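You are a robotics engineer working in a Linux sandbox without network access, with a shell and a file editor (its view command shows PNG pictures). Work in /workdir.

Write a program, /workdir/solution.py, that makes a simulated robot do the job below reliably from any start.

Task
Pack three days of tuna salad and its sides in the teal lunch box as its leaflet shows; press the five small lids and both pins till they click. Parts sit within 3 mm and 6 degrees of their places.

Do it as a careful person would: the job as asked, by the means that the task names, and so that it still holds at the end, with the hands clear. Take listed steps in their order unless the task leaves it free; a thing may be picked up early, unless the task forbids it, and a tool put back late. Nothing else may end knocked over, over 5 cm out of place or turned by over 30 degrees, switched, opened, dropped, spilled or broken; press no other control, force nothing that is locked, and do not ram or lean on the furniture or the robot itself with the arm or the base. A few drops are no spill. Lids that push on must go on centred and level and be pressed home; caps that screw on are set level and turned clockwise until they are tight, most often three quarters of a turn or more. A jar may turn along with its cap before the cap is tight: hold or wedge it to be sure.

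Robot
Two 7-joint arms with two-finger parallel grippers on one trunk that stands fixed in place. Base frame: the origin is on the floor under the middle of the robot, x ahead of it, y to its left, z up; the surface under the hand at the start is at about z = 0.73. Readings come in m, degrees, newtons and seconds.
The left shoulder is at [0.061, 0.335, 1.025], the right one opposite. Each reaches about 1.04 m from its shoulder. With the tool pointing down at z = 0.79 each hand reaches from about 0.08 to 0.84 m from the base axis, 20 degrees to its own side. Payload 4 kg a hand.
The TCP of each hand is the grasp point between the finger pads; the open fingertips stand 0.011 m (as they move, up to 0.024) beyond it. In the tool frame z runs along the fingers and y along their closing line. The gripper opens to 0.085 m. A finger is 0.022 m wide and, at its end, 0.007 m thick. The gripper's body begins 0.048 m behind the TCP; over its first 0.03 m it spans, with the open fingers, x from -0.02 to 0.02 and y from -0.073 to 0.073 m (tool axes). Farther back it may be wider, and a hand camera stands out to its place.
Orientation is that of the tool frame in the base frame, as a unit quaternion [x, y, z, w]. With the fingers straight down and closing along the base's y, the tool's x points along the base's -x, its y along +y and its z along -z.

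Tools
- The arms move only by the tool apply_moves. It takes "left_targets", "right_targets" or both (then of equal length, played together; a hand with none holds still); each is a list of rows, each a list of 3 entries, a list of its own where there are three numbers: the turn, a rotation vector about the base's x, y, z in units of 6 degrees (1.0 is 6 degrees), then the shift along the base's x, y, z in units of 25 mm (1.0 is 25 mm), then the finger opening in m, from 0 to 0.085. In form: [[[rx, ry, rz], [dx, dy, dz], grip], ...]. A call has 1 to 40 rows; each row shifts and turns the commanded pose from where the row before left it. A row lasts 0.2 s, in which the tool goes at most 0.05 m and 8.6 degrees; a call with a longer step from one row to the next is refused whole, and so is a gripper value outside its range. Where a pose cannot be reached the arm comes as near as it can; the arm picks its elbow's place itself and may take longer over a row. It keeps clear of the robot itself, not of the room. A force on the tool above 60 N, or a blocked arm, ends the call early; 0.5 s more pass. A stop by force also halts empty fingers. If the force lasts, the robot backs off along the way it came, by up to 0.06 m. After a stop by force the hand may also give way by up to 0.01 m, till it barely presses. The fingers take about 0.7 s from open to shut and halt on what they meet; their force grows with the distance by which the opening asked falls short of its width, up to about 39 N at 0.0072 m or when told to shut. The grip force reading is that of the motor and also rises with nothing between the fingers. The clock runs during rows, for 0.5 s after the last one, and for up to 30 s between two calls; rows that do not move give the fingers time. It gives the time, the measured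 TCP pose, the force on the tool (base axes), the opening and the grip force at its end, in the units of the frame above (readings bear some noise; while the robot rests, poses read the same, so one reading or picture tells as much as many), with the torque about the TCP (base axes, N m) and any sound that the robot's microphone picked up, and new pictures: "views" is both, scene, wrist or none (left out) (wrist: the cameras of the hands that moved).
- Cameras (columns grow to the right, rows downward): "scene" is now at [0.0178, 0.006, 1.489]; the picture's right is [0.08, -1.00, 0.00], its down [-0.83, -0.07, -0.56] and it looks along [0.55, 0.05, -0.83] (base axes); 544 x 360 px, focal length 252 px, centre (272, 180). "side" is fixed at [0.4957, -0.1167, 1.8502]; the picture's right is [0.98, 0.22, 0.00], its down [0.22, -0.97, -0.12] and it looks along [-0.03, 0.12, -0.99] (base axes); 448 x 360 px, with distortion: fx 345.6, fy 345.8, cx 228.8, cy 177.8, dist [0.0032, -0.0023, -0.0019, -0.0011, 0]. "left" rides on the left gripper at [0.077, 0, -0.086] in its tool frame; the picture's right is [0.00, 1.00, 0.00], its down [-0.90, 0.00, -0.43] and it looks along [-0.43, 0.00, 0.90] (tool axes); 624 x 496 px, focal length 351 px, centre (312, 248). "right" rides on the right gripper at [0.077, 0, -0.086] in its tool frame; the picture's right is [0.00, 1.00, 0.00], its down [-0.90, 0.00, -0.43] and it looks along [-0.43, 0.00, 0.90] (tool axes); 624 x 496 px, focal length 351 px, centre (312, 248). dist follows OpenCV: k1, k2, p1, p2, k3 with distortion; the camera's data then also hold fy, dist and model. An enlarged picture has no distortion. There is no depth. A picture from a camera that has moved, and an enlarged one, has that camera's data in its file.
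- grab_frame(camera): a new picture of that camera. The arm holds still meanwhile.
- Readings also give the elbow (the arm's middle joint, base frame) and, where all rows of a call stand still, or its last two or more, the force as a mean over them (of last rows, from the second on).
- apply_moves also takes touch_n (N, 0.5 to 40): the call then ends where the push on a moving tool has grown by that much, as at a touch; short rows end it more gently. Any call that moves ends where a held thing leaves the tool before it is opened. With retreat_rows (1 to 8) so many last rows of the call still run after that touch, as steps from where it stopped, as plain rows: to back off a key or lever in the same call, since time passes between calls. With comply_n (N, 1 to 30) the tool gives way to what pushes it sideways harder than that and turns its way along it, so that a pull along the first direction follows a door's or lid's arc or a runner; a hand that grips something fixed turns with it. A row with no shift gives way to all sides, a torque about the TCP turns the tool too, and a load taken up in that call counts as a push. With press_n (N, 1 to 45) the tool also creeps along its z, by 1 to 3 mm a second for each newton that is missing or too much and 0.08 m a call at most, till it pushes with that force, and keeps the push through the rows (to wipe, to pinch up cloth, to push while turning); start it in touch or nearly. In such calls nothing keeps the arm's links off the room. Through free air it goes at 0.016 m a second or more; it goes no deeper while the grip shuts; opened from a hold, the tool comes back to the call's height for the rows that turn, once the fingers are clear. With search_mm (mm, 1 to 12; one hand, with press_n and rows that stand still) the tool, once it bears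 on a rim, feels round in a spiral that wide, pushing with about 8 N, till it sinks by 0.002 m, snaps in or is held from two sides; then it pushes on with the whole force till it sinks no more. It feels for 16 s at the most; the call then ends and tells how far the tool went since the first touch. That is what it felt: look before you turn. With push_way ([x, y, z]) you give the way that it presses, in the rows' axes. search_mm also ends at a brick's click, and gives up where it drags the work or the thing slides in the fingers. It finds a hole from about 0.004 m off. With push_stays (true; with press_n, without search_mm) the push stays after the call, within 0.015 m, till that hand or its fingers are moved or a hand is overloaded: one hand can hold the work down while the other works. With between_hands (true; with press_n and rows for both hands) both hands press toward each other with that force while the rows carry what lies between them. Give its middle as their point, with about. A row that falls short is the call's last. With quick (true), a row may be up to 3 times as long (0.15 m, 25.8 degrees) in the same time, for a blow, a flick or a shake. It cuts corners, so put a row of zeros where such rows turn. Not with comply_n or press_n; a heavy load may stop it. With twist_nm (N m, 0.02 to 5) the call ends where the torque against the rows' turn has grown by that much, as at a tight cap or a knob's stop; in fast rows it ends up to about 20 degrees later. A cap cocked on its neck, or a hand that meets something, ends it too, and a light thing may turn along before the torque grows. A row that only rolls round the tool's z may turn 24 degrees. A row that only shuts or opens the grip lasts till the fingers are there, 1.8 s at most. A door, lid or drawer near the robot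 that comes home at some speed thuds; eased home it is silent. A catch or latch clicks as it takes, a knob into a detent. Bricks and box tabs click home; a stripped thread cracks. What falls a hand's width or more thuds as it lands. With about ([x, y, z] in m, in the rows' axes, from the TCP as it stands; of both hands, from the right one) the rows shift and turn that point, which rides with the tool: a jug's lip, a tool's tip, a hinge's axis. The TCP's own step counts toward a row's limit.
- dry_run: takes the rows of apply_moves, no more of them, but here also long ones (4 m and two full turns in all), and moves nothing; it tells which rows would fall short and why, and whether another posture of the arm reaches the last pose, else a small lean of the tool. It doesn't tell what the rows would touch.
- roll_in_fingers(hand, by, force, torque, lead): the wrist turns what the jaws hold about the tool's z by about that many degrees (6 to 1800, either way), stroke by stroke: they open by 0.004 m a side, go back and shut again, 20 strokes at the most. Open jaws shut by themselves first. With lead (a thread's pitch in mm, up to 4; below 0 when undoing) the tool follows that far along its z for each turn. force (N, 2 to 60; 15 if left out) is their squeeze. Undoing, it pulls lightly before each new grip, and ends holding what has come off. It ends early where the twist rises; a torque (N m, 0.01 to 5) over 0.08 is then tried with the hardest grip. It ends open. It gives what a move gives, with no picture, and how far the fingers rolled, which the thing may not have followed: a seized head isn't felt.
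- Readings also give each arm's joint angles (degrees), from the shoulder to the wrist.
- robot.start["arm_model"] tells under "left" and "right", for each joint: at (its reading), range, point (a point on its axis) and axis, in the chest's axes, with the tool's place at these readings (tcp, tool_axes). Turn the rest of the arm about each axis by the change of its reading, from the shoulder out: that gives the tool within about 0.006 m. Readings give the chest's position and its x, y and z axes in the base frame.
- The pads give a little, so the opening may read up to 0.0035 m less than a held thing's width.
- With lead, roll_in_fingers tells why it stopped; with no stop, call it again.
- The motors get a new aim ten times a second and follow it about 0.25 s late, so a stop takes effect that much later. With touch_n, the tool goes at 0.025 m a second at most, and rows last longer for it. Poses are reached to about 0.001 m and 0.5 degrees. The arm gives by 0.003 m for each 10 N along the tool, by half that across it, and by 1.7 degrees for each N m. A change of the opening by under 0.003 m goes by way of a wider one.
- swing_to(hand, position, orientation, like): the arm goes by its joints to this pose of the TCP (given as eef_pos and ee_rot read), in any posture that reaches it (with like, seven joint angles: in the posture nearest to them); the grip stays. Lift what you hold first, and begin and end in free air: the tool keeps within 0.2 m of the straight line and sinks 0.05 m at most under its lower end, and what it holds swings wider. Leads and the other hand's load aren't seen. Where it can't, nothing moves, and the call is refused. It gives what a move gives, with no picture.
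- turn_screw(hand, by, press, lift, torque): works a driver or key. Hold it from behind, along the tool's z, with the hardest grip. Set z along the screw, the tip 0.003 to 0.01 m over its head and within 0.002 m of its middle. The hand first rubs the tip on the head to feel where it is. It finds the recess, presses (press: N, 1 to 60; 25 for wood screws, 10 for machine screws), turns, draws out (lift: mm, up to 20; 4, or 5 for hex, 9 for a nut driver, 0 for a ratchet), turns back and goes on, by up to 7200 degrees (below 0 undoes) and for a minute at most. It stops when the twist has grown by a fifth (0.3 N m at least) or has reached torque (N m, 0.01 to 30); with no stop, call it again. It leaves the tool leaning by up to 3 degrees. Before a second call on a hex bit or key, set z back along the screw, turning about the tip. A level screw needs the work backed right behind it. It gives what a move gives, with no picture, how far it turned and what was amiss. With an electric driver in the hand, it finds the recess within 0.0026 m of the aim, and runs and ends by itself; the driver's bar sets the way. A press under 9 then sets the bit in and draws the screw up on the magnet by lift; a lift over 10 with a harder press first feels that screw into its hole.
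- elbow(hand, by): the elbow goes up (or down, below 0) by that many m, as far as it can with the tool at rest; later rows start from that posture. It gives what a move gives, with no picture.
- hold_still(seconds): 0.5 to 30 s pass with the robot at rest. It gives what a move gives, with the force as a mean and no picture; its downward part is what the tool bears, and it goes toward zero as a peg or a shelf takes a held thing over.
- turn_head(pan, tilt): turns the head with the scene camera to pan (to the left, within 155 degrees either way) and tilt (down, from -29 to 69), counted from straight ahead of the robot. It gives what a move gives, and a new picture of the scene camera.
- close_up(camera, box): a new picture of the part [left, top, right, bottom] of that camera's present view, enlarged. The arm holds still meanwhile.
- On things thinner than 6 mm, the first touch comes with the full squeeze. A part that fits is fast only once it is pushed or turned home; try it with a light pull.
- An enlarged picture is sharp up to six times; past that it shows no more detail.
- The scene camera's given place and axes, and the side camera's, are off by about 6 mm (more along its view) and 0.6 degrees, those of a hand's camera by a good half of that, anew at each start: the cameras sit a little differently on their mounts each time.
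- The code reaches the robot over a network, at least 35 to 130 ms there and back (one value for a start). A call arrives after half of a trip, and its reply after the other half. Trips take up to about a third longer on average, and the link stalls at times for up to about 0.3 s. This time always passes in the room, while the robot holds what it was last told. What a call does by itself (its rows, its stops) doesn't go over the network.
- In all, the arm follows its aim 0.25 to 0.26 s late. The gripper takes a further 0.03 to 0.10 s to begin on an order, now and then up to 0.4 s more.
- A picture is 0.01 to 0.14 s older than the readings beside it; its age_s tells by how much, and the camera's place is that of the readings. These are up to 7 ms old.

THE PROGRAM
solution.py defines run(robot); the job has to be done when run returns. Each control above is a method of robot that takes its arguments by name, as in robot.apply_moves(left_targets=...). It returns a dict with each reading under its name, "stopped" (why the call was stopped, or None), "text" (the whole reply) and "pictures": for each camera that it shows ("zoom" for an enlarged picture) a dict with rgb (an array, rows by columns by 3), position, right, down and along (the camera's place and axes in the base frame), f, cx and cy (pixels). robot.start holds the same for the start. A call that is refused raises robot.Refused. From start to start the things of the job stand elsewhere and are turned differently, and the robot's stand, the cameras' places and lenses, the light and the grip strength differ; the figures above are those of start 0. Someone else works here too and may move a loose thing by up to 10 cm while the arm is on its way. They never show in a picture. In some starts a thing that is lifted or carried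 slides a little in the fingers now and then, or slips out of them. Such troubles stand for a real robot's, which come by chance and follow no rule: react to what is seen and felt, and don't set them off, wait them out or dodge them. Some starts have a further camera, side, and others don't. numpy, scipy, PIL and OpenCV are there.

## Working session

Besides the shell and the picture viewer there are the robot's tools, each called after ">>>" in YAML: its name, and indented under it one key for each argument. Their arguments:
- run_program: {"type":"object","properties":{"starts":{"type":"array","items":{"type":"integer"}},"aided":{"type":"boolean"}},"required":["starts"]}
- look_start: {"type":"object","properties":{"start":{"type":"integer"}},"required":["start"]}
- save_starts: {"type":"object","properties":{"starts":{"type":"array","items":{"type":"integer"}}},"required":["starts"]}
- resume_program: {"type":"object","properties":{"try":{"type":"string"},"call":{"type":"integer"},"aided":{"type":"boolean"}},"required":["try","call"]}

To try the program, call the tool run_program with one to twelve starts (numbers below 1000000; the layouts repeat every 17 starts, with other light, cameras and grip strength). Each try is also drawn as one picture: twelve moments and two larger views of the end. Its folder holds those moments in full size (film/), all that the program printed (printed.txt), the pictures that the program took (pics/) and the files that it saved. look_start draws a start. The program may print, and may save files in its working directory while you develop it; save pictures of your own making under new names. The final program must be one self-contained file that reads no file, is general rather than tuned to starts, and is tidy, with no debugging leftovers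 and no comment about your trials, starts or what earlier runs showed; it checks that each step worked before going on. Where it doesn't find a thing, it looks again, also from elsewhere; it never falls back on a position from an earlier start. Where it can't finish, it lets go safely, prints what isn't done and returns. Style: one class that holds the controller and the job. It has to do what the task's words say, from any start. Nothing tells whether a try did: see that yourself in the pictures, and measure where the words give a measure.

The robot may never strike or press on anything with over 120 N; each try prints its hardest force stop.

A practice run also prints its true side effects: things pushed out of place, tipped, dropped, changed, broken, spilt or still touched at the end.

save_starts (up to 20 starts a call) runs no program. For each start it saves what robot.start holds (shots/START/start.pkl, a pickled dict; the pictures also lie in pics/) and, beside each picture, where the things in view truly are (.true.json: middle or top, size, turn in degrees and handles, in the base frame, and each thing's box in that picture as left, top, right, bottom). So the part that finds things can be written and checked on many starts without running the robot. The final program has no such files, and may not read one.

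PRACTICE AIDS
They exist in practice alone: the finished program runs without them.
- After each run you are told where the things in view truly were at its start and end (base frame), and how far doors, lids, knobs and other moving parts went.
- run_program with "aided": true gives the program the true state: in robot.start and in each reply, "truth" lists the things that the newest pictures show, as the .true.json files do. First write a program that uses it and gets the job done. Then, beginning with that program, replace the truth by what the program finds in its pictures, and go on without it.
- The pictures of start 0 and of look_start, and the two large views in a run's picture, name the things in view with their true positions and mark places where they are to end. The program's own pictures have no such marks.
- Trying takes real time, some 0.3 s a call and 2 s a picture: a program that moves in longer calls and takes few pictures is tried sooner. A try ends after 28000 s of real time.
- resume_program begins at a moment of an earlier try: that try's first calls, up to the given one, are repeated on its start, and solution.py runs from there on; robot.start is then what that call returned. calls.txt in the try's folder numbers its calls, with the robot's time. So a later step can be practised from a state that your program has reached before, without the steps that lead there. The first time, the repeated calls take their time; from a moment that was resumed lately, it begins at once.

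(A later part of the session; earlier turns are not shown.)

```bash
cd /workdir; sed -n 1,250p dev/p3_job.py
```

```text
# --------------------------------------------------------------------------------------------------------- job

TOUCH, PUSH = 4, 16
TRIES = 8
# Sideways offsets in mm at which a part feels for its seat, one after the other.
FEELS = [(0, 0), (0, 0), (1.2, 0), (-1.2, 0), (0, 1.2), (0, -1.2), (2, 2), (-2, -2), (2, -2), (-2, 2)]


class LunchPacker:
    """Works with one arm at a time while the other is parked. A RuntimeError stands for a setback."""

    def __init__(self, robot):
        self.robot, self.state, self.hand = robot, dict(robot.start), HANDS[0]
        arms = robot.start["arm_model"]
        self.heading = {hand: 180 * np.sign(arms[hand]["at"][6] * arms[hand]["axis"][6][2]) for hand in HANDS}
        self.opening, self.load = dict.fromkeys(HANDS, WIDEST), dict.fromkeys(HANDS)
        self.drifts = {hand: [] for hand in HANDS}
        self.mounts, self.gains = dict.fromkeys(HANDS, np.eye(4)), dict.fromkeys(HANDS, np.float32(1))
        self.things = [SimpleNamespace(name=name, shape=shape, pose=None, known=False, clicked=False, covered=False)
                       for name, shape in KINDS.items() for _ in range(shape.count)]
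        self.stack, self.floors, self.shunned = self.things[:1], FLOORS, []
        self.grid = grid_over((0.56, 0.12), (0.36, 0.66))
        self.board, self.clutter = None, np.zeros((0, 3))

    # ---- moving

    def tool(self):
        axes = Rotation.from_quat(self.state[self.hand + "_ee_rot"]).as_matrix()
        return frame(self.state[self.hand + "_eef_pos"], axes)

    def width(self):
        return self.state[self.hand + "_width"]

    def play(self, rows, **guard):
        """Runs rows of turn and shift; tells whether a touch ended them."""
        hand, thing = self.hand, self.load[self.hand]
        for first in range(0, len(rows), 40):
            targets = [[*row, self.opening[hand]] for row in rows[first:first + 40]]
            reply = self.robot.apply_moves(**{hand + "_targets": targets}, **guard)
            self.state.update(reply)
            if reply["stopped"]:
                break
        self.heading[hand] += (heading_and_lean(self.tool()[:3, :3])[0] - self.heading[hand] + 180) % 360 - 180
        if thing:
            thing.pose = self.tool() @ thing.hold
            thing.clicked |= any(sound in str(reply.get("heard")) for sound in ("snap", "click"))
            if self.width() < thing.shape.width - (0.004 if thing.shape.width > 0.01 else 0.0017):
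                self.load[hand], thing.known = None, False
                raise RuntimeError(f"the {thing.name} slipped out of the fingers")
        if reply["stopped"] and not guard:
            raise RuntimeError(reply["stopped"])
        return bool(reply["stopped"])

    def move(self, *goals, pace=0.045, still=0, **guard):
        """Goes from the measured pose through the goals in straight lines, turning the way the wrist allows."""
        here, heading, rows, pause = self.tool(), self.heading[self.hand], [], [[0, 0, 0], [0, 0, 0]]
        for goal in goals:
            lean, (goal_heading, goal_lean) = heading_and_lean(here[:3, :3])[1], heading_and_lean(goal[:3, :3])
            swing = np.hypot(goal_heading - heading, np.degrees(norm(goal_lean - lean)))
            shift, axes = (goal - here)[:3, 3], here[:3, :3]
            count = int(max(norm(shift) / pace, swing / 8)) + 1
            for share in np.arange(1, count + 1) / count:
                after = (turn("z", heading + share * (goal_heading - heading))
                         @ Rotation.from_rotvec(lean + share * (goal_lean - lean)).as_matrix() @ FLAT)
                twist, axes = Rotation.from_matrix(after @ axes.T).as_rotvec(degrees=True), after
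                rows.append([(twist / 6).tolist(), (shift / count / 0.025).tolist()])
            rows.append(pause)
            here, heading = goal, goal_heading
        self.heading[self.hand] = heading
        return self.play(rows[:-1] + [pause] * still, **guard)

    def travel(self, goal):
        """Goes up as far as the things on the way need, across, and down to the goal."""
        here, thing = self.tool(), self.load[self.hand]
        blocks = hand_blocks(self.width(), max(self.width(), self.opening[self.hand]))
        riding = [block([x0, x1], [-y, y], [front]) for x0, x1, _, y, front in blocks]
        riding += [carry(thing.hold, thing.shape.body[::7])] if thing else []
        level = passing_height(here, goal, np.vstack(riding), np.vstack([self.bodies(thing), self.clutter]))
        level = max(min(level, SURVEY_HEIGHT), here[2, 3], goal[2, 3])
        corners = [raised(pose, level - pose[2, 3]) for pose in (here, goal) if level > pose[2, 3] + 0.003]
        self.move(*corners, goal, still=2)

    def settle(self, goal):
        """Creeps to the goal, guarded by touch, till the readings agree with it; tells whether the way was free."""
        for _ in range(4):
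            if self.move(goal, touch_n=TOUCH):
                return False
            distance, angle = apart(self.tool(), goal)
            if distance < 0.0007 and angle < 0.3:
                break
        return distance < 0.002 and angle < 1.5

    def grip(self, opening):
        self.opening[self.hand] = opening
        self.play([[[0, 0, 0], [0, 0, 0]]] * 2)

    def park(self):
        side = np.sign(SHOULDERS[self.hand][1])
        self.travel(frame((0.35, side * 0.55, 1.0), tool_axes(side * 30)))

    def use(self, hand):
        if hand != self.hand:
            self.park()
            self.hand = hand

    # ---- looking

    def look(self):
        picture = self.robot.grab_frame(camera=self.hand)["pictures"][self.hand]
        axes = Rotation.from_matrix(np.column_stack([picture[axis] for axis in ("right", "down", "along")]))
        felt = self.tool() @ MOUNT
        self.drifts[self.hand].append(np.r_[felt[:3, 3] - picture["position"],
                                            (Rotation.from_matrix(felt[:3, :3]) * axes.inv()).as_rotvec()])
        return self.develop(SimpleNamespace(
            hand=self.hand, rgb=np.ascontiguousarray(picture["rgb"], np.uint8), f=picture["f"], opening=self.width(),
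            centre=np.array([picture["cx"], picture["cy"]]) - 0.5, place=np.array(picture["position"]), axes=axes))

    def develop(self, view):
        """Places a picture by the calibration and the arm's readings, balances it and masks the gripper."""
        drift = np.mean(self.drifts[view.hand][-8:], axis=0)
        view.tool = frame(view.place + drift[:3], (Rotation.from_rotvec(drift[3:]) * view.axes).as_matrix()) @ inv(MOUNT)
        view.pose, view.image = view.tool @ MOUNT @ self.mounts[view.hand], view.rgb * self.gains[view.hand]
        view.clear, view.maps = np.ones(view.rgb.shape[:2], np.uint8), {}
        return blot_out(view, [carry(view.tool, piece) for piece in hand_pieces(view.opening)])

    def survey(self, hands, shift=(0, 0)):
        views = []
        for hand in hands:
            self.use(hand)
            self.opening[hand], own = WIDEST, []
            for x, y, heading, pitch in SURVEY:
                if hand == "left":
                    y, heading = 2 * MIDLINE - y, -heading
                self.travel(frame((x + shift[0], y + shift[1], SURVEY_HEIGHT), tool_axes(heading, pitch)))
                own.append(self.look())
            views += [self.develop(view) for view in own]
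        return views

    def identify(self, views):
        """Finds in these views the things whose places aren't known."""
        floors = {*self.floors, *(round(thing.pose[2, 3], 2) for thing in self.stack[1:])}
        for name, shape in KINDS.items():
            wanted = [thing for thing in self.things if thing.name == name and not thing.known]
            found = []
            for rough in islice(colour_peaks(views, shape, self.grid, floors), shape.count + 4 if wanted else 0):
                if sum(worth > 1.45 for worth, _ in found) < len(wanted) and self.is_vacant(shape, rough):
                    pose, sure = measure(views, shape, rough, floors)
                    like = likeness(views, shape, pose)
                    found += [(sure + like, pose)] if sure > 0.42 and like > 0.25 else []
            for _, pose in sorted(found, key=lambda fit: -fit[0]):
                if wanted and self.is_vacant(shape, pose):
                    self.record(wanted.pop(), pose)

    def is_vacant(self, shape, pose):
        middle = carry(pose, UP * shape.height / 2)
        return not any(inside(thing, middle, 0.002) for thing in self.things if thing.known and not thing.shape.hollow)

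    def record(self, thing, pose):
        """Notes where a thing is; whatever is packed goes along with the lunch box."""
        pose = levelled(thing.shape, pose, self.floors)
        if thing is self.top() and thing.pose is not None:
            shift = pose @ inv(thing.pose)
            for packed in self.stack:
                packed.pose = shift @ packed.pose
        thing.pose, thing.known = pose, True

    def top(self):
        """The uppermost of box, tier and box lid that is packed."""
        return [thing for thing in self.stack if thing.shape.large][-1]

    def map_table(self):
        """Calibrates the cameras, finds the parts, and maps the board and whatever else stands around."""
        views = self.survey(HANDS)
        self.mounts, self.gains = calibrate(views)
        views = [self.develop(view) for view in views]
        self.identify(views)
        self.find_lost()
        board = self.top().pose[2, 3]
        table, board = self.floors = board - (FLOORS[1] - FLOORS[0]), board
        self.board = cv2.morphologyEx(np.uint8(colour_layer(views, "wood", self.grid, board) > 0.4),
                                      cv2.MORPH_OPEN, np.ones((5, 5)))
        points = relief(views, self.grid, np.r_[table - 0.003:0.85:0.003, 0.85:1.0:0.006])
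        points = points[points[:, 2] > board + 0.005]
        for thing in self.things:
            points = points[~inside(thing, points, 0.01)]
            around = carry(thing.pose, thing.shape.body + np.sign(thing.shape.body) * 0.006)
            paint(self.board, self.grid, around, int(thing.shape.stands and abs(thing.pose[2, 3] - board) < 0.001))
        self.clutter = points

    def find_lost(self):
        """Looks for things whose places aren't known: first with the nearer hand, then from elsewhere with both."""
        free = [hand for hand in HANDS if not self.load[hand]]
        for shift in ((0, 0), (0.04, 0.06), (-0.06, -0.06), None):
            lost = [thing for thing in self.things if not thing.known]
            if not lost:
                return
            if shift is None:
                raise LookupError("can't find the " + ", the ".join(thing.name for thing in lost))
            near = {HANDS[int(thing.pose[1, 3] < MIDLINE)] for thing in lost if thing.pose is not None}
            self.identify(self.survey([hand for hand in free if hand in near and not any(shift)] or free, shift))

    def refit(self, thing, views):
        """Measures a thing where it is believed to be; gives how far off that was, or None if it isn't there."""
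        others = [other for other in self.things if other is not thing and other.known and (
            any(other is load for load in self.load.values())
            or thing.shape.hollow and not other.shape.large and inside(thing, other.pose[:3, 3], 0))]
        views = [blot_out(view, map(solid, others)) for view in views]
        spread = (3, 3, 0.5, 0.3, 0.3, 1.5) if thing.shape.large else (3, 3, 1, 1.5, 1.5, 2 * (not thing.shape.round))
        pose, sure = fit_edges(views, thing.shape.edges, thing.pose, spread, upper_middle(thing.shape, thing.pose))
        if sure < 0.4:
            return None
        off = misfit(thing.shape, pose, thing.pose)[0]
        self.record(thing, pose)
        return off

    def confirm(self, thing, views):
        """Makes sure that a thing is at rest where it is believed to be."""
        for _ in range(3):
            off = self.refit(thing, views)
            if off is not None and off < 0.0025:
                return
            if off is None:
                break
            views = [self.look()]
        thing.known = False
        raise RuntimeError(f"the {thing.name} isn't where it was")

    def inspect(self, thing):
        """Confirms a large thing from two sides."""
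        self.use("left")
        self.opening[self.hand], views = WIDEST, []
        for side in (1, -1):
            place = thing.pose[:3, 3] + (-0.04, 0.03 * side, thing.shape.height + 0.09)
            self.travel(frame(place, tool_axes(50 * side, 10)))
            views.append(self.look())
        self.confirm(thing, views)

    def check_hold(self, thing, view):
        """Measures how a thing sits in the fingers; gives how far and by what angle it has slid."""
        before = view.tool @ thing.hold
        pose, sure = fit_edges([view], thing.shape.edges, before, (2, 0.3, 2, 1, 3, 0.5), view.tool)
        if sure < 0.55:
            guesses = [view.tool @ frame((0, 0, z), turn("y", pitch)) @ thing.hold
                       for z in (0, 0.006) for pitch in (-24, -12, 0, 12, 24)]
            fits = [fit_edges([view], thing.shape.edges, guess, (4, 0.5, 4, 2, 6, 1), view.tool) for guess in guesses]
            pose = max((pose, sure + 0.08), *fits, key=lambda fit: fit[1])[0]
        thing.hold = inv(view.tool) @ pose
        thing.pose = self.tool() @ thing.hold
```

```bash
cd /workdir; sed -n 250,490p dev/p3_job.py; cat dev/debug.py; cat dev/show.py; cat dev/tt.py; cat dev/lg; cat dev/t8.py
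```

```text
        thing.pose = self.tool() @ thing.hold
        return misfit(thing.shape, pose, before)

    # ---- planning

    def bodies(self, but):
        return np.vstack([np.zeros((0, 3)), *(solid(thing) for thing in self.things if thing.known and thing is not but)])

    def holds(self, thing, pose, grips):
        """For each hand and grip, the price of holding the thing at this pose, and its best turn about its own axis."""
        shape, floor = thing.shape, carry(pose, thing.shape.body)[:, 2].min()
        around = grid_over(pose[:3, 3], 0.16, 0.008)
        hard = np.vstack([self.bodies(thing), cell_places(around, np.ones(around.size, bool), floor)])
        soft = np.vstack([self.clutter, cell_places(self.grid, self.board > 0, self.floors[1])[::3]])
        hard, soft = (points[(norm(points[:, :2] - pose[:2, 3], axis=1) < 0.15 + shape.grip_at)
                             & (points[:, 2] >= floor + spare)] for points, spare in ((hard, 0), (soft, 0.003)))
        blocks = hand_blocks(shape.width, shape.width + 0.006)
        prices, poses = np.full((len(HANDS), len(grips)), np.inf), {}
        for yaw in range(0, 360, 9 if shape.round else 180):
            turned = pose @ frame(axes=turn("z", yaw))
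            for index, grip in enumerate(grips):
                tool = turned @ grip
                lean = 180 - tilt(tool)
                if lean > 63 or abs(tool[2, 1]) > 0.5:
                    continue
                gap, soft_gap = clearance(tool, blocks, hard), clearance(tool, blocks, soft)
                price = (lean / 60 + abs(tool[2, 1]) + 3 * max(0, 1 - gap / 0.006) ** 2 + 10 * (gap < 0)
                         + min(3, max(0, 1 - soft_gap / 0.006) ** 2))
                for row, hand in enumerate(HANDS):
                    effort = max(strain(hand, tool), strain(hand, raised(tool, 0.06)))
                    failures = sum(other == hand and np.all(np.less(apart(tool, failed), (0.02, 20)))
                                   for other, failed in self.shunned)
                    outward = tool[1, 0] * SHOULDERS[hand][1]
                    total = price + 0.1 * outward + 0.3 * effort + 3 * effort ** 4 + 30 * (effort >= 1) + failures
                    if total < prices[row, index]:
                        prices[row, index], poses[row, index] = total, turned
        return SimpleNamespace(prices=prices, poses=poses)

    def free_places(self, thing):
        """Roomy places on the board, in reach of both arms, where the thing can be set down in between."""
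        free = self.board.copy()
        for other in self.things:
            if other is not thing:
                paint(free, self.grid, solid(other), 0)
        free[tuple(np.int32((self.clutter[:, :2] - self.grid.corner) / self.grid.cell).T)] = 0
        room = cv2.distanceTransform(free, cv2.DIST_L2, 5) * self.grid.cell - thing.shape.radius
        places, room = cell_places(self.grid, room > 0.006, self.floors[1]), room[room > 0.006]
        far = np.max([norm((places - shoulder)[:, :2], axis=1) for shoulder in SHOULDERS.values()], axis=0)
        chosen = []
        for place in places[np.argsort(np.maximum(far - 0.66, 0) / 3 - np.minimum(room, 0.03) + 0.01 * far)]:
            if len(chosen) < 4 and all(norm(place - other) > 0.05 for other in chosen):
                chosen.append(place)
        return chosen

    def plan(self, thing, goal):
        """The first leg of the cheapest way to the goal: straight there, or by way of a free place for a new grip."""
        shape, holder = thing.shape, next((hand for hand in HANDS if self.load[hand]), None)
        lying = shape.rolls and tilt(thing.pose) > 45
        grips = grips_on(shape, lying) + ([inv(thing.hold)] if holder else [])
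        start, end = self.holds(thing, thing.pose, grips), self.holds(thing, goal, grips)
        if holder:
            start.prices[:] = np.inf
            start.prices[HANDS.index(holder), -1] = 0
        ends = [(0, end)]

        def cheapest(node):
            return min(((rest + np.min(node.prices + other.prices), other) for rest, other in ends), key=lambda way: way[0])

        for legs in (1, 2):
            if cheapest(start)[0] <= start.prices.min() + end.prices.min() + legs:
                break
            places = self.free_places(thing)
            if legs == 1:
                rests = [frame(place, turn("z", yaw)) for place in places if shape.stands
                         for yaw in ((0,) if shape.round else (0, 90))]
            else:
                rests = [laid_down(shape, place, yaw) for place in places[:2] if lying for yaw in range(0, 360, 45)]
            nodes = [self.holds(thing, rest, grips) for rest in rests]
            ends += [(1 + cheapest(node)[0], node) for node in nodes]
        price, node = cheapest(start)
        if not np.isfinite(price):
            raise LookupError(f"there is no way to grip the {thing.name}")
        choice = np.unravel_index(np.argmin(start.prices + node.prices), node.prices.shape)
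        return SimpleNamespace(hand=HANDS[choice[0]], grip=grips[choice[1]], start=start.poses.get(choice),
                               end=node.poses[choice], final=node is end)

    # ---- handling

    def fail(self, tool, why):
        """Gives up a try; later plans avoid this pose of the tool."""
        self.shunned.append((self.hand, tool))
        raise RuntimeError(why)

    def back_off(self, thing):
        self.move(self.tool() @ frame((0, 0, -thing.shape.depth - 0.025)), still=2)

    def pick(self, thing, grip):
        shape = thing.shape
        self.opening[self.hand] = shape.width + 0.009
        self.travel(thing.pose @ grip @ frame((0, 0, -shape.depth - 0.025)))
        self.confirm(thing, [self.look()])
        tool = thing.pose @ grip
        if self.settle(tool @ frame((0, 0, -shape.depth - 0.003))) and not self.move(tool, touch_n=TOUCH):
            self.grip(0.0)
            if abs(self.width() - shape.width) < (0.003 if shape.width > 0.01 else 0.0015):
                x, _, z = (inv(tool) @ self.tool())[:3, 3]
                thing.hold, thing.home, thing.clicked = frame((-x, 0, -z)) @ inv(grip), thing.pose, False
                self.load[self.hand] = thing
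                return
            self.grip(shape.width + 0.009)
        self.back_off(thing)
        self.fail(tool, f"the fingers didn't get hold of the {thing.name}")

    def release(self, thing):
        self.load[self.hand] = None
        self.grip(thing.shape.width + 0.006)
        self.back_off(thing)

    def hover(self, thing, goal, rise):
        """Carries the thing to above the goal and measures how it sits in the fingers there."""
        tool = goal @ inv(thing.hold)
        self.travel(raised(tool, rise))
        if apart(self.tool(), raised(tool, rise))[0] > 0.02:
            self.fail(tool, f"the {self.hand} arm falls short with the {thing.name}")
        view = self.look()
        if np.any(np.greater(self.check_hold(thing, view), (0.008, 10))):
            raise RuntimeError(f"the {thing.name} has slid in the fingers")
        return view

    def set_down(self, thing, goal):
        """Puts the thing on the board, to be gripped anew."""
        self.hover(thing, goal, 0.025)
        tool = goal @ inv(thing.hold)
        if self.settle(raised(tool, 0.006)):
            self.move(raised(tool, -0.005), pace=0.002, touch_n=TOUCH)
        if abs(thing.pose[2, 3] - goal[2, 3]) > 0.006:
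            self.fail(tool, f"the {thing.name} didn't come to rest on the board")
        self.release(thing)
        self.confirm(thing, [self.look()])

    def lower(self, thing, goal, entry):
        """Lowers the thing into its seat and presses it home; tells whether it got there."""
        tool = goal @ inv(thing.hold)
        if self.settle(raised(tool, entry + 0.004)):
            self.move(raised(tool, 0.008), touch_n=TOUCH) if entry > 0.01 else None
            self.move(raised(tool, -0.004), pace=0.002, touch_n=TOUCH)
        left = thing.pose[2, 3] - goal[2, 3]
        if left < entry - 0.003 and (not thing.clicked if thing.shape.clicks else left > 0.0015):
            self.move(raised(tool, -0.008), pace=0.002, touch_n=PUSH)
            left = thing.pose[2, 3] - goal[2, 3]
        return thing.clicked if thing.shape.clicks else abs(left) < 0.003

    def seat(self, thing, goal, base, entry):
        """Puts the thing into its place on the base, which is measured once more from above it."""
        top, place = self.top(), inv(base.pose) @ goal
        rise = max(entry, solid(top)[:, 2].max() - goal[2, 3] if top.shape.hollow else 0) + 0.018
        view = self.hover(thing, goal, rise)
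        for x, y in FEELS:
            if not thing.shape.large:
                self.confirm(top, [view])
            if base.shape.round:
                self.refit(base, [view])
            goal = frame((x * MM, y * MM, 0)) @ base.pose @ place
            if self.lower(thing, goal, entry):
                self.release(thing)
                return self.inspect(thing) if thing.shape.large else self.confirm(thing, [self.look()])
            self.move(raised(self.tool(), goal[2, 3] + rise - thing.pose[2, 3]), pace=0.01, still=2)
            view = self.look()
            self.check_hold(thing, view)
        self.fail(goal @ inv(thing.hold), f"the {thing.name} doesn't go into its place")

    def pack(self, step):
        """Does one step of the leaflet, and tries again after a setback."""
        loose = [thing for thing in self.things if thing.name == step.name and not any(thing is other for other in self.stack)]
        thing = max(loose, key=lambda thing: thing.pose[1, 3])
        base = next(thing for thing in self.stack if thing.name == step.on and not thing.covered)
        for _ in range(TRIES):
            try:
                self.find_lost()
                in_hand = any(self.load.values())
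                distance, angle = misfit(thing.shape, thing.pose, base.pose @ step.seat)
                if not in_hand and (thing.clicked if thing.shape.clicks else distance < 0.0027 and angle < 4):
                    if apart(thing.pose, base.pose @ step.seat)[1] > 90:
                        thing.pose = thing.pose @ frame(axes=turn("z", 180))
                    self.stack.append(thing)
                    base.covered = base.shape.round
                    return
                if thing.shape.large and not in_hand:
                    self.inspect(self.top())
                leg = self.plan(thing, base.pose @ step.seat)
                self.use(leg.hand)
                if not in_hand:
                    thing.pose = leg.start
                    self.pick(thing, leg.grip)
                if leg.final:
                    self.seat(thing, leg.end, base, step.entry)
                else:
                    self.set_down(thing, leg.end)
            except (RuntimeError, self.robot.Refused) as setback:
                print(f"Trying again: {setback}.")
        raise LookupError(f"the {step.name} couldn't be put in its place")

    def finish(self):
        """Puts back what is still held and takes the hands clear."""
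        for hand in HANDS:
            thing = self.load[hand]
            if thing:
                self.use(hand)
                tool = thing.home @ inv(thing.hold)
                self.travel(raised(tool, 0.04))
                self.move(raised(tool, -0.005), touch_n=TOUCH)
                self.release(thing)
        self.park()

    def run(self):
        done = 0
        try:
            self.map_table()
            for step in STEPS:
                self.pack(step)
                done += 1
            print("The lunch box is packed and pinned shut.")
        except (LookupError, RuntimeError, self.robot.Refused) as trouble:
            print(f"Stopped: {trouble}. Not done: {', '.join(step.name for step in STEPS[done:])}.")
        try:
            self.finish()
        except (RuntimeError, self.robot.Refused) as trouble:
            print(f"The hands aren't clear: {trouble}.")


def run(robot):
    LunchPacker(robot).run()


import pickle, time, traceback
NAMES={'box':'teal lunch box','tier':'green upper tier','box lid':'lunch box lid','ice pack':'ice pack','crackers':'cracker stack','divider':'tier divider','orange lid':'salad tub lid','tub':'tuna salad tub','onion':'diced onion pot','celery':'diced celery pot','mustard':'mustard pot','mayonnaise':'mayonnaise pot'}
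np.set_printoptions(suppress=True, linewidth=200)
def _mm(v): return np.round(np.asarray(v) * 1000, 1).tolist()
def _pp(p):
    h, l = heading_and_lean(p[:3, :3]); return '%s h%.0f l%.0f' % (np.round(p[:3, 3], 3).tolist(), h, np.degrees(norm(l)))
_fit = fit_edges
LAST = []
def fit_edges(views, edges, pose, *a, **k):
    r = _fit(views, edges, pose, *a, **k); LAST[:] = [views, pose, r]; return r
class Spy:
    def __init__(s, robot, job): s._r, s._j, s.start, s.Refused, s.n = robot, job, robot.start, robot.Refused, 0
    def __getattr__(s, name):
        def call(**k):
            s.n += 1; r = getattr(s._r, name)(**k)
            if r.get('truth'): s._j.truth = r['truth']
            if r.get('heard') or r.get('stopped'): print('      call', s.n, 'heard', r.get('heard'), '|', (r.get('stopped') or '')[:150], '| F', r.get(s._j.hand + '_force'))
            extra = [q for q in r if 'reach' in q or 'short' in q]
            if extra: print('      call', s.n, [(q, r[q]) for q in extra])
            return r
        return call
class Dbg(LunchPacker):
    def __init__(s, robot):
        s.truth, s.log, s.nview = [], [], 0
        super().__init__(Spy(robot, s))
    def err(s, t):
        c = carry(t.pose, UP * t.shape.height / 2)
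        T = [np.subtract(c, q['centre']) for q in s.truth if q['name'] == NAMES.get(t.name)]
        return 'err %s' % _mm(min(T, key=norm)) if T and norm(min(T, key=norm)) < 0.03 else ''
    def look(s):
        v = super().look(); s.nview += 1; v.no = s.nview; return v
    def keep(s, tag, t, views, before, after, sure):
        s.log.append(dict(tag=tag, name=t.name, before=before, after=after, sure=sure, truth=s.truth, time=s.state['time'], views=[
            dict(no=v.no, hand=v.hand, jpg=cv2.imencode('.jpg', v.rgb[:, :, ::-1], [1, 95])[1], clear=cv2.imencode('.png', v.clear)[1], pose=v.pose, tool=v.tool, f=v.f, centre=v.centre, gain=s.gains[v.hand], opening=v.opening) for v in views]))
        return len(s.log) - 1
    def identify(s, views):
        lost = [t for t in s.things if not t.known]; t0 = time.time()
        super().identify(views)
        k = s.keep('survey', s.things[0], views, None, [(t.name, t.pose) for t in s.things], 0)
        print('#%d identify %.0fs' % (k, time.time() - t0), '; '.join('%s %s t%.0f' % (t.name, np.round(t.pose[:3, 3], 3).tolist(), tilt(t.pose)) if t.known else t.name + ' MISSING' for t in lost))
    def map_table(s):
        super().map_table(); print('mapped', s.state['time'], len(s.clutter), s.floors)
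        s.log.append(dict(tag='map', clutter=s.clutter, board=s.board, things=[(t.name, t.pose) for t in s.things]))
    def refit(s, t, views):
        before = t.pose; off = super().refit(t, views); V, _, (pose, sure) = LAST
        print('   #%d refit %s sure %.2f d %s tilt %.1f %s' % (s.keep('refit', t, V, before, pose, sure), t.name, sure, _mm((pose - before)[:3, 3]), tilt(pose), s.err(t)))
        return off
    def check_hold(s, t, view):
        before = t.hold; sure = _fit([view], t.shape.edges, view.tool @ t.hold, (2, 0.3, 2, 1, 3, 0.5), view.tool)[1]
        r = super().check_hold(t, view); d = t.hold @ inv(before)
        print('   #%d hold %s sure %.2f d %s rot %s %s' % (s.keep('hold', t, [view], view.tool @ before, view.tool @ t.hold, sure), t.name, sure, _mm(d[:3, 3]), np.round(Rotation.from_matrix(d[:3, :3]).as_rotvec(degrees=True), 1).tolist(), s.err(t)))
        return r
    def plan(s, t, goal):
        t0 = time.time(); leg = super().plan(t, goal)
        print('  plan %s %s %s -> %s %s (%.1fs) t=%.0f' % (t.name, leg.hand, _pp(leg.start @ leg.grip) if leg.start is not None else '-', _pp(leg.end @ leg.grip), 'FINAL' if leg.final else 'rest', time.time() - t0, s.state['time']))
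        return leg
    def travel(s, goal):
        super().travel(goal); d, a = apart(s.tool(), goal)
        if d > 0.007 or a > 2: print('   SHORT travel %.1fmm %.1fdeg' % (d * 1000, a), s.hand, _pp(goal), 'strain %.2f' % strain(s.hand, goal), s.state[s.hand + '_joint angles'])
    def settle(s, goal):
        n = s.robot.n; ok = super().settle(goal)
        print('    settle', ok, s.robot.n - n, _mm((s.tool() - goal)[:3, 3]), '%.2f' % apart(s.tool(), goal)[1])
        return ok
    def grip(s, opening):
        super().grip(opening)
        if not opening: print('    width', s.width(), s.state[s.hand + '_finger_force'])
    def lower(s, t, goal, entry):
        ok = super().lower(t, goal, entry)
        print('    lower', ok, _mm((t.pose - goal)[:3, 3]), 'F', s.state[s.hand + '_force'], 'clicked', t.clicked)
        return ok
    def pack(s, step):
        print('STEP', step.name, 't=%.0f' % s.state['time'], 'call', s.robot.n)
        super().pack(step)
        t = s.stack[-1]; print('  done', t.name, 'in box frame', _mm((inv(s.stack[0].pose) @ t.pose)[:3, 3]))
def run(robot):
    job = Dbg(robot)
    try: job.run()
    except Exception: traceback.print_exc(); print(traceback.format_exc())
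    print('END t=%.0f' % job.state['time'], 'pictures', job.nview)
    pickle.dump(job.log, open('log.pkl', 'wb'))
# show.py RUN idx... : crops of logged fits (yellow: after)
from tt import *
def views(e):
    V=[]
    for d in e['views']:
        v=SimpleNamespace(**d); v.rgb=cv2.imdecode(d['jpg'],1)[:,:,::-1].copy(); v.image=v.rgb*np.float32(d['gain']); v.clear=cv2.imdecode(d['clear'],0); v.maps={}; V.append(v)
    return V
_c={}
def log(run):
    if run not in _c: _c[run]=pickle.load(open(f'/workdir/runs/{run}/log.pkl','rb'))
    return _c[run]
if __name__=='__main__':
    ims=[];L=[]; size=300; cols=4
    for a in sys.argv[1:]:
        if 'start' in a: run=a; continue
        if a[0]=='s': size=int(a[1:]); cols=1200//size; continue
        e=log(run)[int(a.rstrip('f'))]
        for v in views(e):
            ims.append(cv2.resize(v.rgb,(size,size*496//624),interpolation=cv2.INTER_AREA) if a[-1]=='f' else crop(v,KINDS[e['name']],e['after'],size)); L.append(run[-3:]+' #'+a+' '+e['tag'])
    data.sheet(ims,'/tmp/a.png',cols,1,L)
import sys,time,pickle; sys.path.insert(0,'/workdir/dev')
import cache, data
exec(open('/workdir/dev/p1_shapes.py').read()+open('/workdir/dev/p2_vision.py').read())
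np.set_printoptions(suppress=True,linewidth=170)
NAMES={'box':'teal lunch box','tier':'green upper tier','box lid':'lunch box lid','ice pack':'ice pack','crackers':'cracker stack','divider':'tier divider','orange lid':'salad tub lid','tub':'tuna salad tub','onion':'diced onion pot','celery':'diced celery pot','mustard':'mustard pot','mayonnaise':'mayonnaise pot'}
def crop(v,shape,pose,size=320,draw=True):
    P=project(v,carry(pose,shape.body)); c=(P.max(0)+P.min(0))/2; r=(P.max(0)-P.min(0)).max()*0.65; sc=size/2/r
    M=np.array([[sc,0,size/2-sc*c[0]],[0,sc,size/2-sc*c[1]]])
    im=cv2.warpAffine(np.clip(v.image,0,255).astype(np.uint8),M,(size,size),flags=cv2.INTER_CUBIC)
    for pts,_ in shape.edges if draw else []:
        q=cv2.convexHull((project(v,carry(pose,pts))*sc+M[:,2]).astype(np.float32))[:,0]
        for x,y in evenly(q,lambda l:int(l/5)+3)[0].round().astype(int):
            if 0<=x<size and 0<=y<size: im[y,x]=(255,255,0)
    return im
def visible(v,shape,pose):
    P=project(v,carry(pose,shape.body)).round().astype(int)
    ok=(P>=0).all(1)&(P<[624,496]).all(1)
    return v.clear[P[ok,1],P[ok,0]].sum()/len(P)
#!/bin/bash
f=$1/trace.txt; [ -f $f ] || f=$1/printed.txt
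sed -e 's/the force on the tool changed by as much as was asked.*| F/TOUCH F/' -e 's/hand out of reach, approached as far as the arm can/OOR/' -e 's/stopped in //' -e 's/heard None | //' $f | cut -c1-${W:-170}
# offline: real survey pictures, ideal robot, mocked near vision
import sys,time,pickle,os; sys.path.insert(0,'/workdir/dev')
import cal as oldcal, data
exec(''.join(open('/workdir/dev/'+f).read() for f in('p1_shapes.py','p2_vision.py','p3_job.py','debug.py')))
class Fake:
    class Refused(Exception): pass
    def __init__(s):
        s.P={'left':frame((0.53,0.12,1.02),tool_axes(180)),'right':frame((0.5,-0.35,1.04),tool_axes(-180))}; s.w=dict.fromkeys(HANDS,0.085); s.t=0; s.job=None; s.cur=None
        s.start=dict(s.read(),arm_model={h:dict(at=[0]*6+[k],axis=[[0,0,1]]*7) for h,k in zip(HANDS,(1,-1))})
    def read(s):
        r=dict(stopped=None,time=s.t)
        for h in HANDS: r.update({h+'_eef_pos':s.P[h][:3,3].copy(),h+'_ee_rot':Rotation.from_matrix(s.P[h][:3,:3]).as_quat(),h+'_width':s.w[h],h+'_force':0,h+'_finger_force':0,h+'_joint angles':0})
        return r
    def apply_moves(s,touch_n=None,**k):
        (key,rows),=k.items(); h=key[:-8]; s.t+=0.6
        for r,d,g in rows:
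            assert norm(r)*6<8.6 and norm(d)*0.025<0.05 and 0<=g<=0.085
            s.P[h]=frame(s.P[h][:3,3]+np.multiply(d,0.025),Rotation.from_rotvec(np.multiply(r,6),degrees=True).as_matrix()@s.P[h][:3,:3]); s.t+=max(0.2,norm(d) if touch_n else 0)
            s.w[h]=max(g,s.cur.shape.width if s.cur else 0)
        return s.read()
class Off(Dbg):
    def survey(s,hands,shift=(0,0)):
        V,s.truth=oldcal.views_of(s.n); V=V[:12]
        for k,v in enumerate(V): v.opening=v.width; v.place=v.given[:3,3]; v.axes=Rotation.from_matrix(v.given[:3,:3]); v.no=k
        s.drifts={h:[np.zeros(6)] for h in HANDS}
        return [s.develop(v) for v in V]
    def map_table(s):
        f='/tmp/map%d.pkl'%s.n
        if not os.path.exists(f):
            t=time.time(); super().map_table(); print('map time',time.time()-t,[(t.name,s.err(t)) for t in s.things if s.err(t)])
            pickle.dump(([t.pose for t in s.things],s.board,s.clutter,s.floors),open(f,'wb'))
        P,s.board,s.clutter,s.floors=pickle.load(open(f,'rb'))
        for t,p in zip(s.things,P): t.pose,t.known=p,True
    def look(s): s.nview+=1; return None
    def refit(s,t,v): return 0
    def check_hold(s,t,v): return 0,0
    def settle(s,g): s.move(g,touch_n=4); return True
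    def grip(s,o): LunchPacker.grip(s,o)
    def pick(s,t,g): s.robot._r.cur=t; super().pick(t,g)
    def lower(s,t,goal,entry): s.move(goal@inv(t.hold),touch_n=4); t.clicked=t.shape.clicks; return True
    def set_down(s,t,goal): s.hover(t,goal,0.025); s.move(goal@inv(t.hold)); s.release(t)
    def pack(s,step): LunchPacker.pack(s,step)
if __name__=='__main__':
  for n in map(int,sys.argv[1:]):
    print('=====',n); j=Off(Fake()); j.n=n; j.run(); print(j.state['time'],j.nview)
```

```bash
cd /workdir; grep -h "settle" runs/016_start*/printed.txt | awk '{print $2,$3}' | sort | uniq -c; grep -h "settle" runs/016_start18/printed.txt | head -40; grep -h "SHORT" runs/016_start*/printed.txt | head -20
```

```text
      7 False 1
      1 False 2
      7 False 4
     13 True 1
     29 True 2
     19 True 3
    166 True 4
    settle True 2 [-0.5, -0.1, 0.1] 0.16
    settle True 4 [0.1, -0.4, 0.1] 0.17
    settle True 1 [0.6, -0.0, -0.3] 0.10
    settle True 4 [-0.7, 1.0, -0.4] 0.25
    settle True 4 [0.3, -0.7, 0.7] 0.23
    settle False 4 [-0.7, 1.9, -0.1] 0.28
    settle True 4 [-0.7, -0.5, -0.1] 0.60
    settle True 4 [0.6, 0.4, -1.1] 0.43
    settle True 4 [0.5, -0.6, 1.0] 0.29
    settle True 4 [0.7, 0.6, -0.9] 0.41
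    settle True 4 [-0.2, 0.1, 0.8] 0.18
    settle True 2 [-0.1, 0.2, 0.4] 0.16
    settle True 4 [-0.1, -0.5, 0.7] 0.34
    settle True 4 [-0.4, 0.8, 0.5] 0.18
    settle True 4 [-0.7, 0.1, 0.4] 0.56
    settle True 4 [-0.1, -0.4, -0.4] 0.26
    settle True 4 [0.9, 0.0, 0.3] 0.14
    settle True 4 [0.4, 0.3, 0.4] 0.28
    settle True 4 [-0.1, -0.3, -0.5] 0.13
    settle True 4 [0.8, 0.0, 0.8] 0.20
    settle True 4 [0.3, -0.0, -0.3] 0.30
    settle True 3 [0.0, 0.1, -0.1] 0.27
    settle True 4 [0.4, 0.3, -0.5] 0.59
    settle True 4 [-0.3, 0.5, 0.2] 0.60
    settle True 4 [0.3, -1.7, -0.8] 0.40
    settle True 4 [1.1, -1.2, 0.3] 0.14
    settle True 4 [0.3, 0.1, -0.7] 0.20
    settle True 4 [0.2, -0.2, 1.0] 0.42
    settle True 4 [-0.9, -1.4, -0.6] 0.13
    settle True 2 [-0.1, -0.3, 0.4] 0.23
    settle True 4 [-0.6, -0.3, 0.7] 0.38
    settle True 4 [-0.7, -0.2, -1.0] 0.36
    settle True 2 [0.1, -0.1, 0.3] 0.15
    settle True 4 [0.8, -0.4, 0.7] 0.22
    settle True 4 [0.8, 0.4, -0.6] 0.36
    settle True 4 [0.9, -1.0, -0.2] 0.27
    settle True 4 [0.1, -0.4, -0.4] 0.35
    settle True 4 [0.8, 0.0, 0.9] 0.30
    settle True 4 [0.4, 0.4, 0.5] 0.11
    settle True 4 [0.7, 0.8, 0.3] 0.39
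   SHORT travel 163.5mm 2.0deg right [0.693, 0.075, 0.836] h90 l20 strain 0.58 [23.8, 68.2, -45.7, 4.4, 27.4, 98.1, 56.7]
   SHORT travel 708.1mm 120.9deg right [0.35, -0.55, 1.0] h-30 l0 strain 0.00 [24.8, 71.2, -42.6, 1.1, 24.0, 98.4, 60.0]
   SHORT travel 108.9mm 5.1deg left [0.692, 0.096, 0.84] h90 l0 strain 0.62 [26.5, 53.4, 15.2, 40.9, -12.0, 82.8, -103.5]
   SHORT travel 1.6mm 2.6deg left [0.35, 0.55, 1.0] h30 l0 strain 0.00 [-23.4, 9.4, 16.5, 105.4, -3.1, 63.8, 12.9]
   SHORT travel 444.3mm 130.9deg right [0.55, -0.45, 1.02] h-90 l0 strain 0.10 [11.3, 79.3, -48.8, 9.8, 6.1, 117.1, 113.1]
   SHORT travel 417.0mm 128.0deg right [0.35, -0.35, 1.02] h-90 l15 strain 0.59 [11.7, 79.6, -48.8, 8.8, 6.2, 117.9, 113.5]
   SHORT travel 306.2mm 146.5deg right [0.65, -0.3, 1.02] h0 l15 strain 0.00 [11.6, 79.1, -48.6, 9.9, 6.5, 117.5, 114.4]
   SHORT travel 118.0mm 146.4deg right [0.65, -0.05, 1.02] h0 l15 strain 0.00 [11.9, 78.6, -48.7, 9.0, 6.3, 118.6, 113.8]
   SHORT travel 301.7mm 107.5deg right [0.5, -0.3, 1.02] h45 l0 strain 0.00 [11.1, 77.1, -49.0, 11.0, 5.7, 117.8, 113.1]
   SHORT travel 252.6mm 100.8deg right [0.5, -0.25, 1.02] h45 l30 strain 0.00 [11.2, 76.4, -49.1, 10.6, 5.5, 118.4, 112.6]
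   SHORT travel 245.9mm 61.9deg right [0.35, -0.1, 1.02] h90 l15 strain 0.00 [10.5, 75.0, -49.4, 12.4, 5.0, 117.8, 111.4]
   SHORT travel 61.8mm 56.2deg right [0.55, -0.05, 1.02] h90 l30 strain 0.26 [10.3, 74.1, -49.5, 12.7, 4.8, 117.8, 111.1]
   SHORT travel 575.0mm 175.0deg right [0.35, -0.55, 1.0] h-30 l0 strain 0.00 [9.6, 72.6, -49.7, 14.7, 4.4, 116.9, 110.2]
   SHORT travel 123.4mm 3.3deg left [0.543, 0.005, 0.829] h-90 l13 strain 0.00 [34.9, 46.0, -10.2, 56.1, 17.3, 84.5, 44.3]
   SHORT travel 12.1mm 3.3deg left [0.35, 0.55, 1.0] h30 l0 strain 0.00 [-19.8, 13.3, 24.3, 103.6, -8.3, 66.7, 17.8]
   SHORT travel 431.9mm 129.9deg right [0.55, -0.45, 1.02] h-90 l0 strain 0.10 [9.7, 72.0, -49.9, 14.4, 4.0, 117.5, 109.7]
   SHORT travel 398.2mm 127.3deg right [0.35, -0.35, 1.02] h-90 l15 strain 0.59 [10.0, 72.3, -49.8, 13.8, 4.1, 118.1, 110.2]
   SHORT travel 292.2mm 147.0deg right [0.65, -0.3, 1.02] h0 l15 strain 0.00 [9.9, 72.0, -49.7, 14.7, 4.4, 117.8, 111.1]
   SHORT travel 86.0mm 146.4deg right [0.65, -0.05, 1.02] h0 l15 strain 0.00 [9.7, 69.2, -41.6, 15.5, -4.0, 117.6, 111.4]
   SHORT travel 7.3mm 0.4deg right [0.55, -0.45, 1.02] h-90 l0 strain 0.10 [-17.5, 29.2, -5.3, 72.4, 2.6, 78.8, -78.0]
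```

```bash
cd /workdir; W=200 dev/lg runs/016_start18 | sed -n 1,140p
```

```text
#0 identify 276s box [0.552, 0.195, 0.742] t0; tier [0.574, 0.47, 0.742] t0; box lid [0.402, 0.47, 0.742] t0; ice pack [0.438, 0.22, 0.742] t0; crackers [0.382, 0.095, 0.742] t0; divider [0.34, 0.225,
mapped 54.2 7033 (np.float64(0.73), np.float64(0.742))
STEP ice pack t=54 call 33
  plan ice pack left [0.438, 0.22, 0.792] h-90 l0 -> [0.59, 0.195, 0.797] h-90 l0 FINAL (0.1s) t=54
   #2 refit ice pack sure 0.92 d [0.1, 0.3, -0.8] tilt 0.5 err [0.3, 0.1, -0.2]
    settle True 2 [-0.5, -0.1, 0.1] 0.16
    width 0.024 39.6
   #3 hold ice pack sure 0.91 d [0.3, 0.0, 1.3] rot [-0.1, -0.4, 0.1] err [-0.4, 0.5, -1.8]
   #4 refit box sure 0.90 d [0.2, -0.3, 0.0] tilt 0.1 err [0.3, -0.1, -0.4]
    settle True 4 [0.1, -0.4, 0.1] 0.17
      call 47 row 7 (left hand): TOUCH F [0.5, 1.7, -0.3]
    lower True [0.6, -0.3, -1.4] F [-2.5, 1.8, 10.5] clicked False
   #5 refit ice pack sure 0.81 d [0.7, -0.2, 0.3] tilt 0.9 err [-0.5, -0.1, -1.4]
  done ice pack in box frame [39.2, -1.0, 3.8]
STEP tub t=114 call 51
  plan tub right [0.69, -0.069, 0.787] h26 l9 -> [0.525, 0.254, 0.798] h45 l20 FINAL (0.5s) t=114
   #6 refit tub sure 0.62 d [-0.5, 0.8, -0.2] tilt 16.9 err [-0.6, 0.2, 0.3]
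    settle True 1 [0.6, -0.0, -0.3] 0.10
    width 0.0536 38.7
   #7 hold tub sure 0.61 d [-0.2, 0.0, -0.7] rot [0.3, 2.0, 0.0] err [0.4, 1.3, 1.1]
   #8 refit box sure 0.92 d [0.6, 0.4, 0.2] tilt 0.0 err [-0.2, 0.3, -0.4]
    settle True 4 [-0.7, 1.0, -0.4] 0.25
      call 64 row 7 (right hand): TOUCH F [0.4, 0.3, 1.2]
    lower True [0.2, 0.6, 1.5] F [-1.9, -3.9, 10.2] clicked False
   #9 refit tub sure 0.64 d [-0.5, -0.9, -0.9] tilt 0.8 err [-0.2, 0.4, 1.1]
  done tub in box frame [-24.0, 62.2, 5.6]
STEP tub t=145 call 68
  plan tub left [0.507, -0.158, 0.794] h-90 l0 -> [0.529, 0.195, 0.799] h-45 l0 FINAL (0.8s) t=145
   #10 refit tub sure 0.69 d [0.1, -0.2, -0.1] tilt 0.2 err [0.3, -0.2, 0.5]
    settle True 4 [0.3, -0.7, 0.7] 0.23
    width 0.0537 39.4
   #11 hold tub sure 0.68 d [-2.2, 0.1, 0.5] rot [0.1, 2.5, -0.0] err [-0.9, -0.0, -0.7]
   #12 refit box sure 0.90 d [-0.2, -0.6, 0.3] tilt 0.1 err [-0.4, -0.3, -0.4]
    settle False 4 [-0.7, 1.9, -0.1] 0.28
    lower False [-0.4, 1.8, 9.9] F [-0.1, 0.6, -0.9] clicked False
   #13 hold tub sure 0.68 d [0.0, 0.1, -0.1] rot [0.0, 0.1, -0.0] err [-0.3, 0.4, -0.6]
   #14 refit box sure 0.88 d [0.4, 0.1, 0.3] tilt 0.1 err [-0.1, -0.3, -0.4]
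    settle True 4 [-0.7, -0.5, -0.1] 0.60
      call 90 row 6 (left hand): TOUCH F [-0.5, -0.5, -0.5]
    lower False [1.2, -0.4, 3.2] F [-0.5, -0.5, -0.5] clicked False
   #15 hold tub sure 0.68 d [-0.1, 0.1, 0.1] rot [0.1, 0.1, -0.0] err [-1.0, 0.1, -0.0]
   #16 refit box sure 0.89 d [0.1, -0.0, 0.2] tilt 0.1 err [-0.1, -0.3, -0.4]
    settle True 4 [0.6, 0.4, -1.1] 0.43
      call 97 row 5 (left hand): TOUCH F [0.1, 0.6, -0.4]
    lower False [0.3, -0.5, 3.9] F [0.1, 0.6, -0.4] clicked False
   #17 hold tub sure 0.70 d [0.0, 0.0, -0.1] rot [0.1, 0.0, -0.0] err [-0.7, 0.5, 0.0]
   #18 refit box sure 0.88 d [-0.1, -0.1, 0.6] tilt 0.1 err [-0.3, -0.4, -0.4]
    settle True 4 [0.5, -0.6, 1.0] 0.29
      call 104 row 8 (left hand): TOUCH F [-0.6, 0.4, -0.4]
    lower True [0.5, 1.2, 0.7] F [-0.6, 0.4, -0.4] clicked False
   #19 refit tub sure 0.70 d [-0.4, -0.5, -0.5] tilt 0.2 err [-0.1, -0.7, 0.8]
  done tub in box frame [-24.8, 0.7, 5.3]
STEP tub t=203 call 107
  plan tub right [0.536, -0.271, 0.782] h72 l0 -> [0.529, 0.132, 0.799] h54 l0 FINAL (0.7s) t=203
   #20 refit tub sure 0.61 d [-0.2, -0.2, -0.4] tilt 0.2 err [0.0, 0.1, 0.5]
    settle True 4 [0.7, 0.6, -0.9] 0.41
    width 0.0534 38.9
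   #21 hold tub sure 0.72 d [0.1, -0.0, -0.0] rot [0.1, 0.0, 0.0] err [0.2, 0.5, 0.6]
   #22 refit box sure 0.93 d [0.3, 0.7, 0.2] tilt 0.1 err [-0.1, 0.3, -0.4]
    settle True 4 [-0.2, 0.1, 0.8] 0.18
      call 123 row 8 (right hand): TOUCH F [0.5, -0.3, 0.8]
    lower True [-0.1, 0.2, 0.1] F [0.5, -0.3, 0.8] clicked False
   #23 refit tub sure 0.71 d [-0.2, -0.0, 0.2] tilt 0.5 err [0.0, 0.7, 0.8]
  done tub in box frame [-23.9, -62.7, 5.3]
STEP orange lid t=233 call 126
  plan orange lid left [0.573, 0.002, 0.764] h-90 l0 -> [0.529, 0.257, 0.805] h-54 l0 FINAL (1.0s) t=233
   #24 refit orange lid sure 0.81 d [0.0, -0.1, -0.0] tilt 0.4 err [0.1, -0.1, 0.0]
    settle True 2 [-0.1, 0.2, 0.4] 0.16
    width 0.0588 39.4
   #25 hold orange lid sure 0.89 d [0.2, 0.0, -1.0] rot [0.1, 1.3, 0.0] err [0.2, -0.8, 0.4]
   #26 refit box sure 0.92 d [-0.0, -2.3, 0.3] tilt 0.1 err [-0.2, -2.0, -0.4]
   #27 refit tub sure 0.74 d [-0.1, 1.5, -0.1] tilt 0.8 err [-0.0, -0.7, 0.9]
    settle True 4 [-0.1, -0.5, 0.7] 0.34
      call 140 heard snap | row 8 (left hand): TOUCH F [-0.3, -0.9, 0.3]
    lower True [0.2, -0.1, 0.4] F [-0.3, -0.9, 0.3] clicked True
   #28 refit orange lid sure 0.91 d [0.1, 0.1, -0.3] tilt 0.8 err [0.2, -0.6, 0.6]
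  done orange lid in box frame [-23.6, 63.4, 40.6]
STEP orange lid t=261 call 143
  plan orange lid left [0.521, -0.08, 0.764] h-90 l0 -> [0.528, 0.194, 0.805] h-45 l0 FINAL (0.7s) t=261
   #29 refit orange lid sure 0.87 d [-0.1, -0.4, -0.1] tilt 0.7 
    settle True 4 [-0.4, 0.8, 0.5] 0.18
    width 0.0591 39.2
   #30 hold orange lid sure 0.86 d [0.1, 0.1, -1.0] rot [0.4, 0.7, -0.0] 
   #31 refit box sure 0.90 d [0.0, 1.6, 0.3] tilt 0.1 err [-0.2, -0.4, -0.4]
   #32 refit tub sure 0.74 d [0.0, -0.3, -0.3] tilt 0.3 err [-0.1, -0.9, 0.4]
    settle True 4 [-0.7, 0.1, 0.4] 0.56
      call 158 heard snap | row 8 (left hand): TOUCH F [-0.2, 0.9, -0.5]
    lower True [1.4, 0.3, 0.7] F [-0.2, 0.9, -0.5] clicked True
   #33 refit orange lid sure 0.92 d [0.4, -0.2, -0.0] tilt 0.7 
  done orange lid in box frame [-23.1, 0.7, 40.6]
STEP orange lid t=282 call 161
  plan orange lid left [0.419, -0.289, 0.753] h-90 l10 -> [0.527, 0.134, 0.805] h-54 l10 FINAL (0.8s) t=282
   #34 refit orange lid sure 0.93 d [-0.0, -0.4, -0.2] tilt 0.7 err [-0.4, -0.5, 0.0]
    settle True 4 [-0.1, -0.4, -0.4] 0.26
    width 0.0591 39.8
   #35 hold orange lid sure 0.94 d [0.2, -0.1, -0.6] rot [-0.2, 1.1, -0.0] err [0.7, -0.6, 0.9]
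   #36 refit box sure 0.91 d [0.0, 0.4, 0.1] tilt 0.1 err [-0.2, 0.1, -0.4]
   #37 refit tub sure 0.90 d [-0.0, -0.5, -0.0] tilt 0.2 err [0.0, -0.2, 0.8]
    settle True 4 [0.9, 0.0, 0.3] 0.14
      call 176 heard snap | row 8 (left hand): TOUCH F [-0.9, 0.4, 2.0]
    lower True [-0.3, 0.6, 0.3] F [-0.9, 0.4, 2.0] clicked True
   #38 refit orange lid sure 0.94 d [-0.1, -0.1, -0.3] tilt 0.6 err [0.6, -0.5, 0.3]
  done orange lid in box frame [-24.2, -62.6, 40.3]
STEP tier t=305 call 179
   #39 refit box sure 0.93 d [0.0, -0.0, 0.2] tilt 0.1 err [-0.2, -0.0, -0.4]
  plan tier left [0.643, 0.47, 0.788] h90 l0 -> [0.484, 0.195, 0.84] h-90 l0 FINAL (0.1s) t=313
   #40 refit tier sure 0.89 d [-0.0, -0.3, 0.5] tilt 0.1 err [0.1, -0.4, 0.2]
    settle True 4 [0.4, 0.3, 0.4] 0.28
    width 0.0028 35.1
   #41 hold tier sure 0.76 d [0.4, 0.2, 1.3] rot [-1.9, -1.9, 0.0] err [-0.4, 0.2, -3.3]
    settle True 4 [-0.1, -0.3, -0.5] 0.13
      call 198 row 8 (left hand): TOUCH F [-0.5, -0.8, -0.4]
    lower True [0.5, -0.6, 0.9] F [-0.5, -0.8, -0.4] clicked False
   #42 refit tier sure 0.90 d [-0.6, 0.6, -0.8] tilt 0.1 err [-0.3, -0.0, 0.4]
  done tier in box frame [-0.1, -0.0, 52.1]
STEP mustard t=349 call 204
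  plan mustard left [0.317, -0.231, 0.778] h-90 l0 -> [0.522, 0.261, 0.848] h54 l0 FINAL (0.9s) t=349
   #43 refit mustard sure 0.84 d [0.1, 0.2, -0.0] tilt 0.5 err [0.2, -0.0, 0.2]
    settle True 4 [0.8, 0.0, 0.8] 0.20
    width 0.0358 39.3
   #44 hold mustard sure 0.87 d [0.4, 0.0, 0.4] rot [0.2, -0.9, 0.0] err [0.2, -0.6, -0.2]
   #45 refit tier sure 0.89 d [-0.1, -0.4, 0.1] tilt 0.1 err [-0.5, -0.4, 0.5]
    settle True 4 [0.3, -0.0, -0.3] 0.30
      call 219 row 7 (left hand): TOUCH F [-0.6, 0.2, 0.7]
    lower True [0.1, -0.5, -0.6] F [-0.6, 0.2, 0.7] clicked False
   #46 refit mustard sure 0.90 d [0.3, 0.2, 0.6] tilt 0.4 err [0.2, 0.4, 0.5]
  done mustard in box frame [-30.4, 65.9, 58.1]
STEP mayonnaise t=375 call 222
  plan mayonnaise left [0.431, -0.133, 0.79] h-90 l0 -> [0.584, 0.261, 0.848] h54 l0 FINAL (0.8s) t=375
   #47 refit mayonnaise sure 0.87 d [0.0, -0.0, 0.4] tilt 0.4 err [0.1, -0.2, 0.2]
    settle True 3 [0.0, 0.1, -0.1] 0.27
    width 0.0357 38.9
   #48 hold mayonnaise sure 0.83 d [0.0, -0.1, 0.3] rot [-0.3, -0.7, -0.0] err [0.3, 0.1, 0.2]
   #49 refit tier sure 0.79 d [0.1, -0.2, -0.3] tilt 0.1 err [-0.4, -0.5, 0.2]
    settle True 4 [0.4, 0.3, -0.5] 0.59
      call 236 row 7 (left hand): TOUCH F [-0.3, -0.6, 1.0]
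    lower True [-0.5, 1.3, -0.1] F [-0.3, -0.6, 1.0] clicked False
   #50 refit mayonnaise sure 0.88 d [-0.4, -0.1, 0.3] tilt 0.7 err [0.0, -0.1, 0.4]
  done mayonnaise in box frame [30.5, 67.3, 58.3]
STEP red lid t=402 call 239
```

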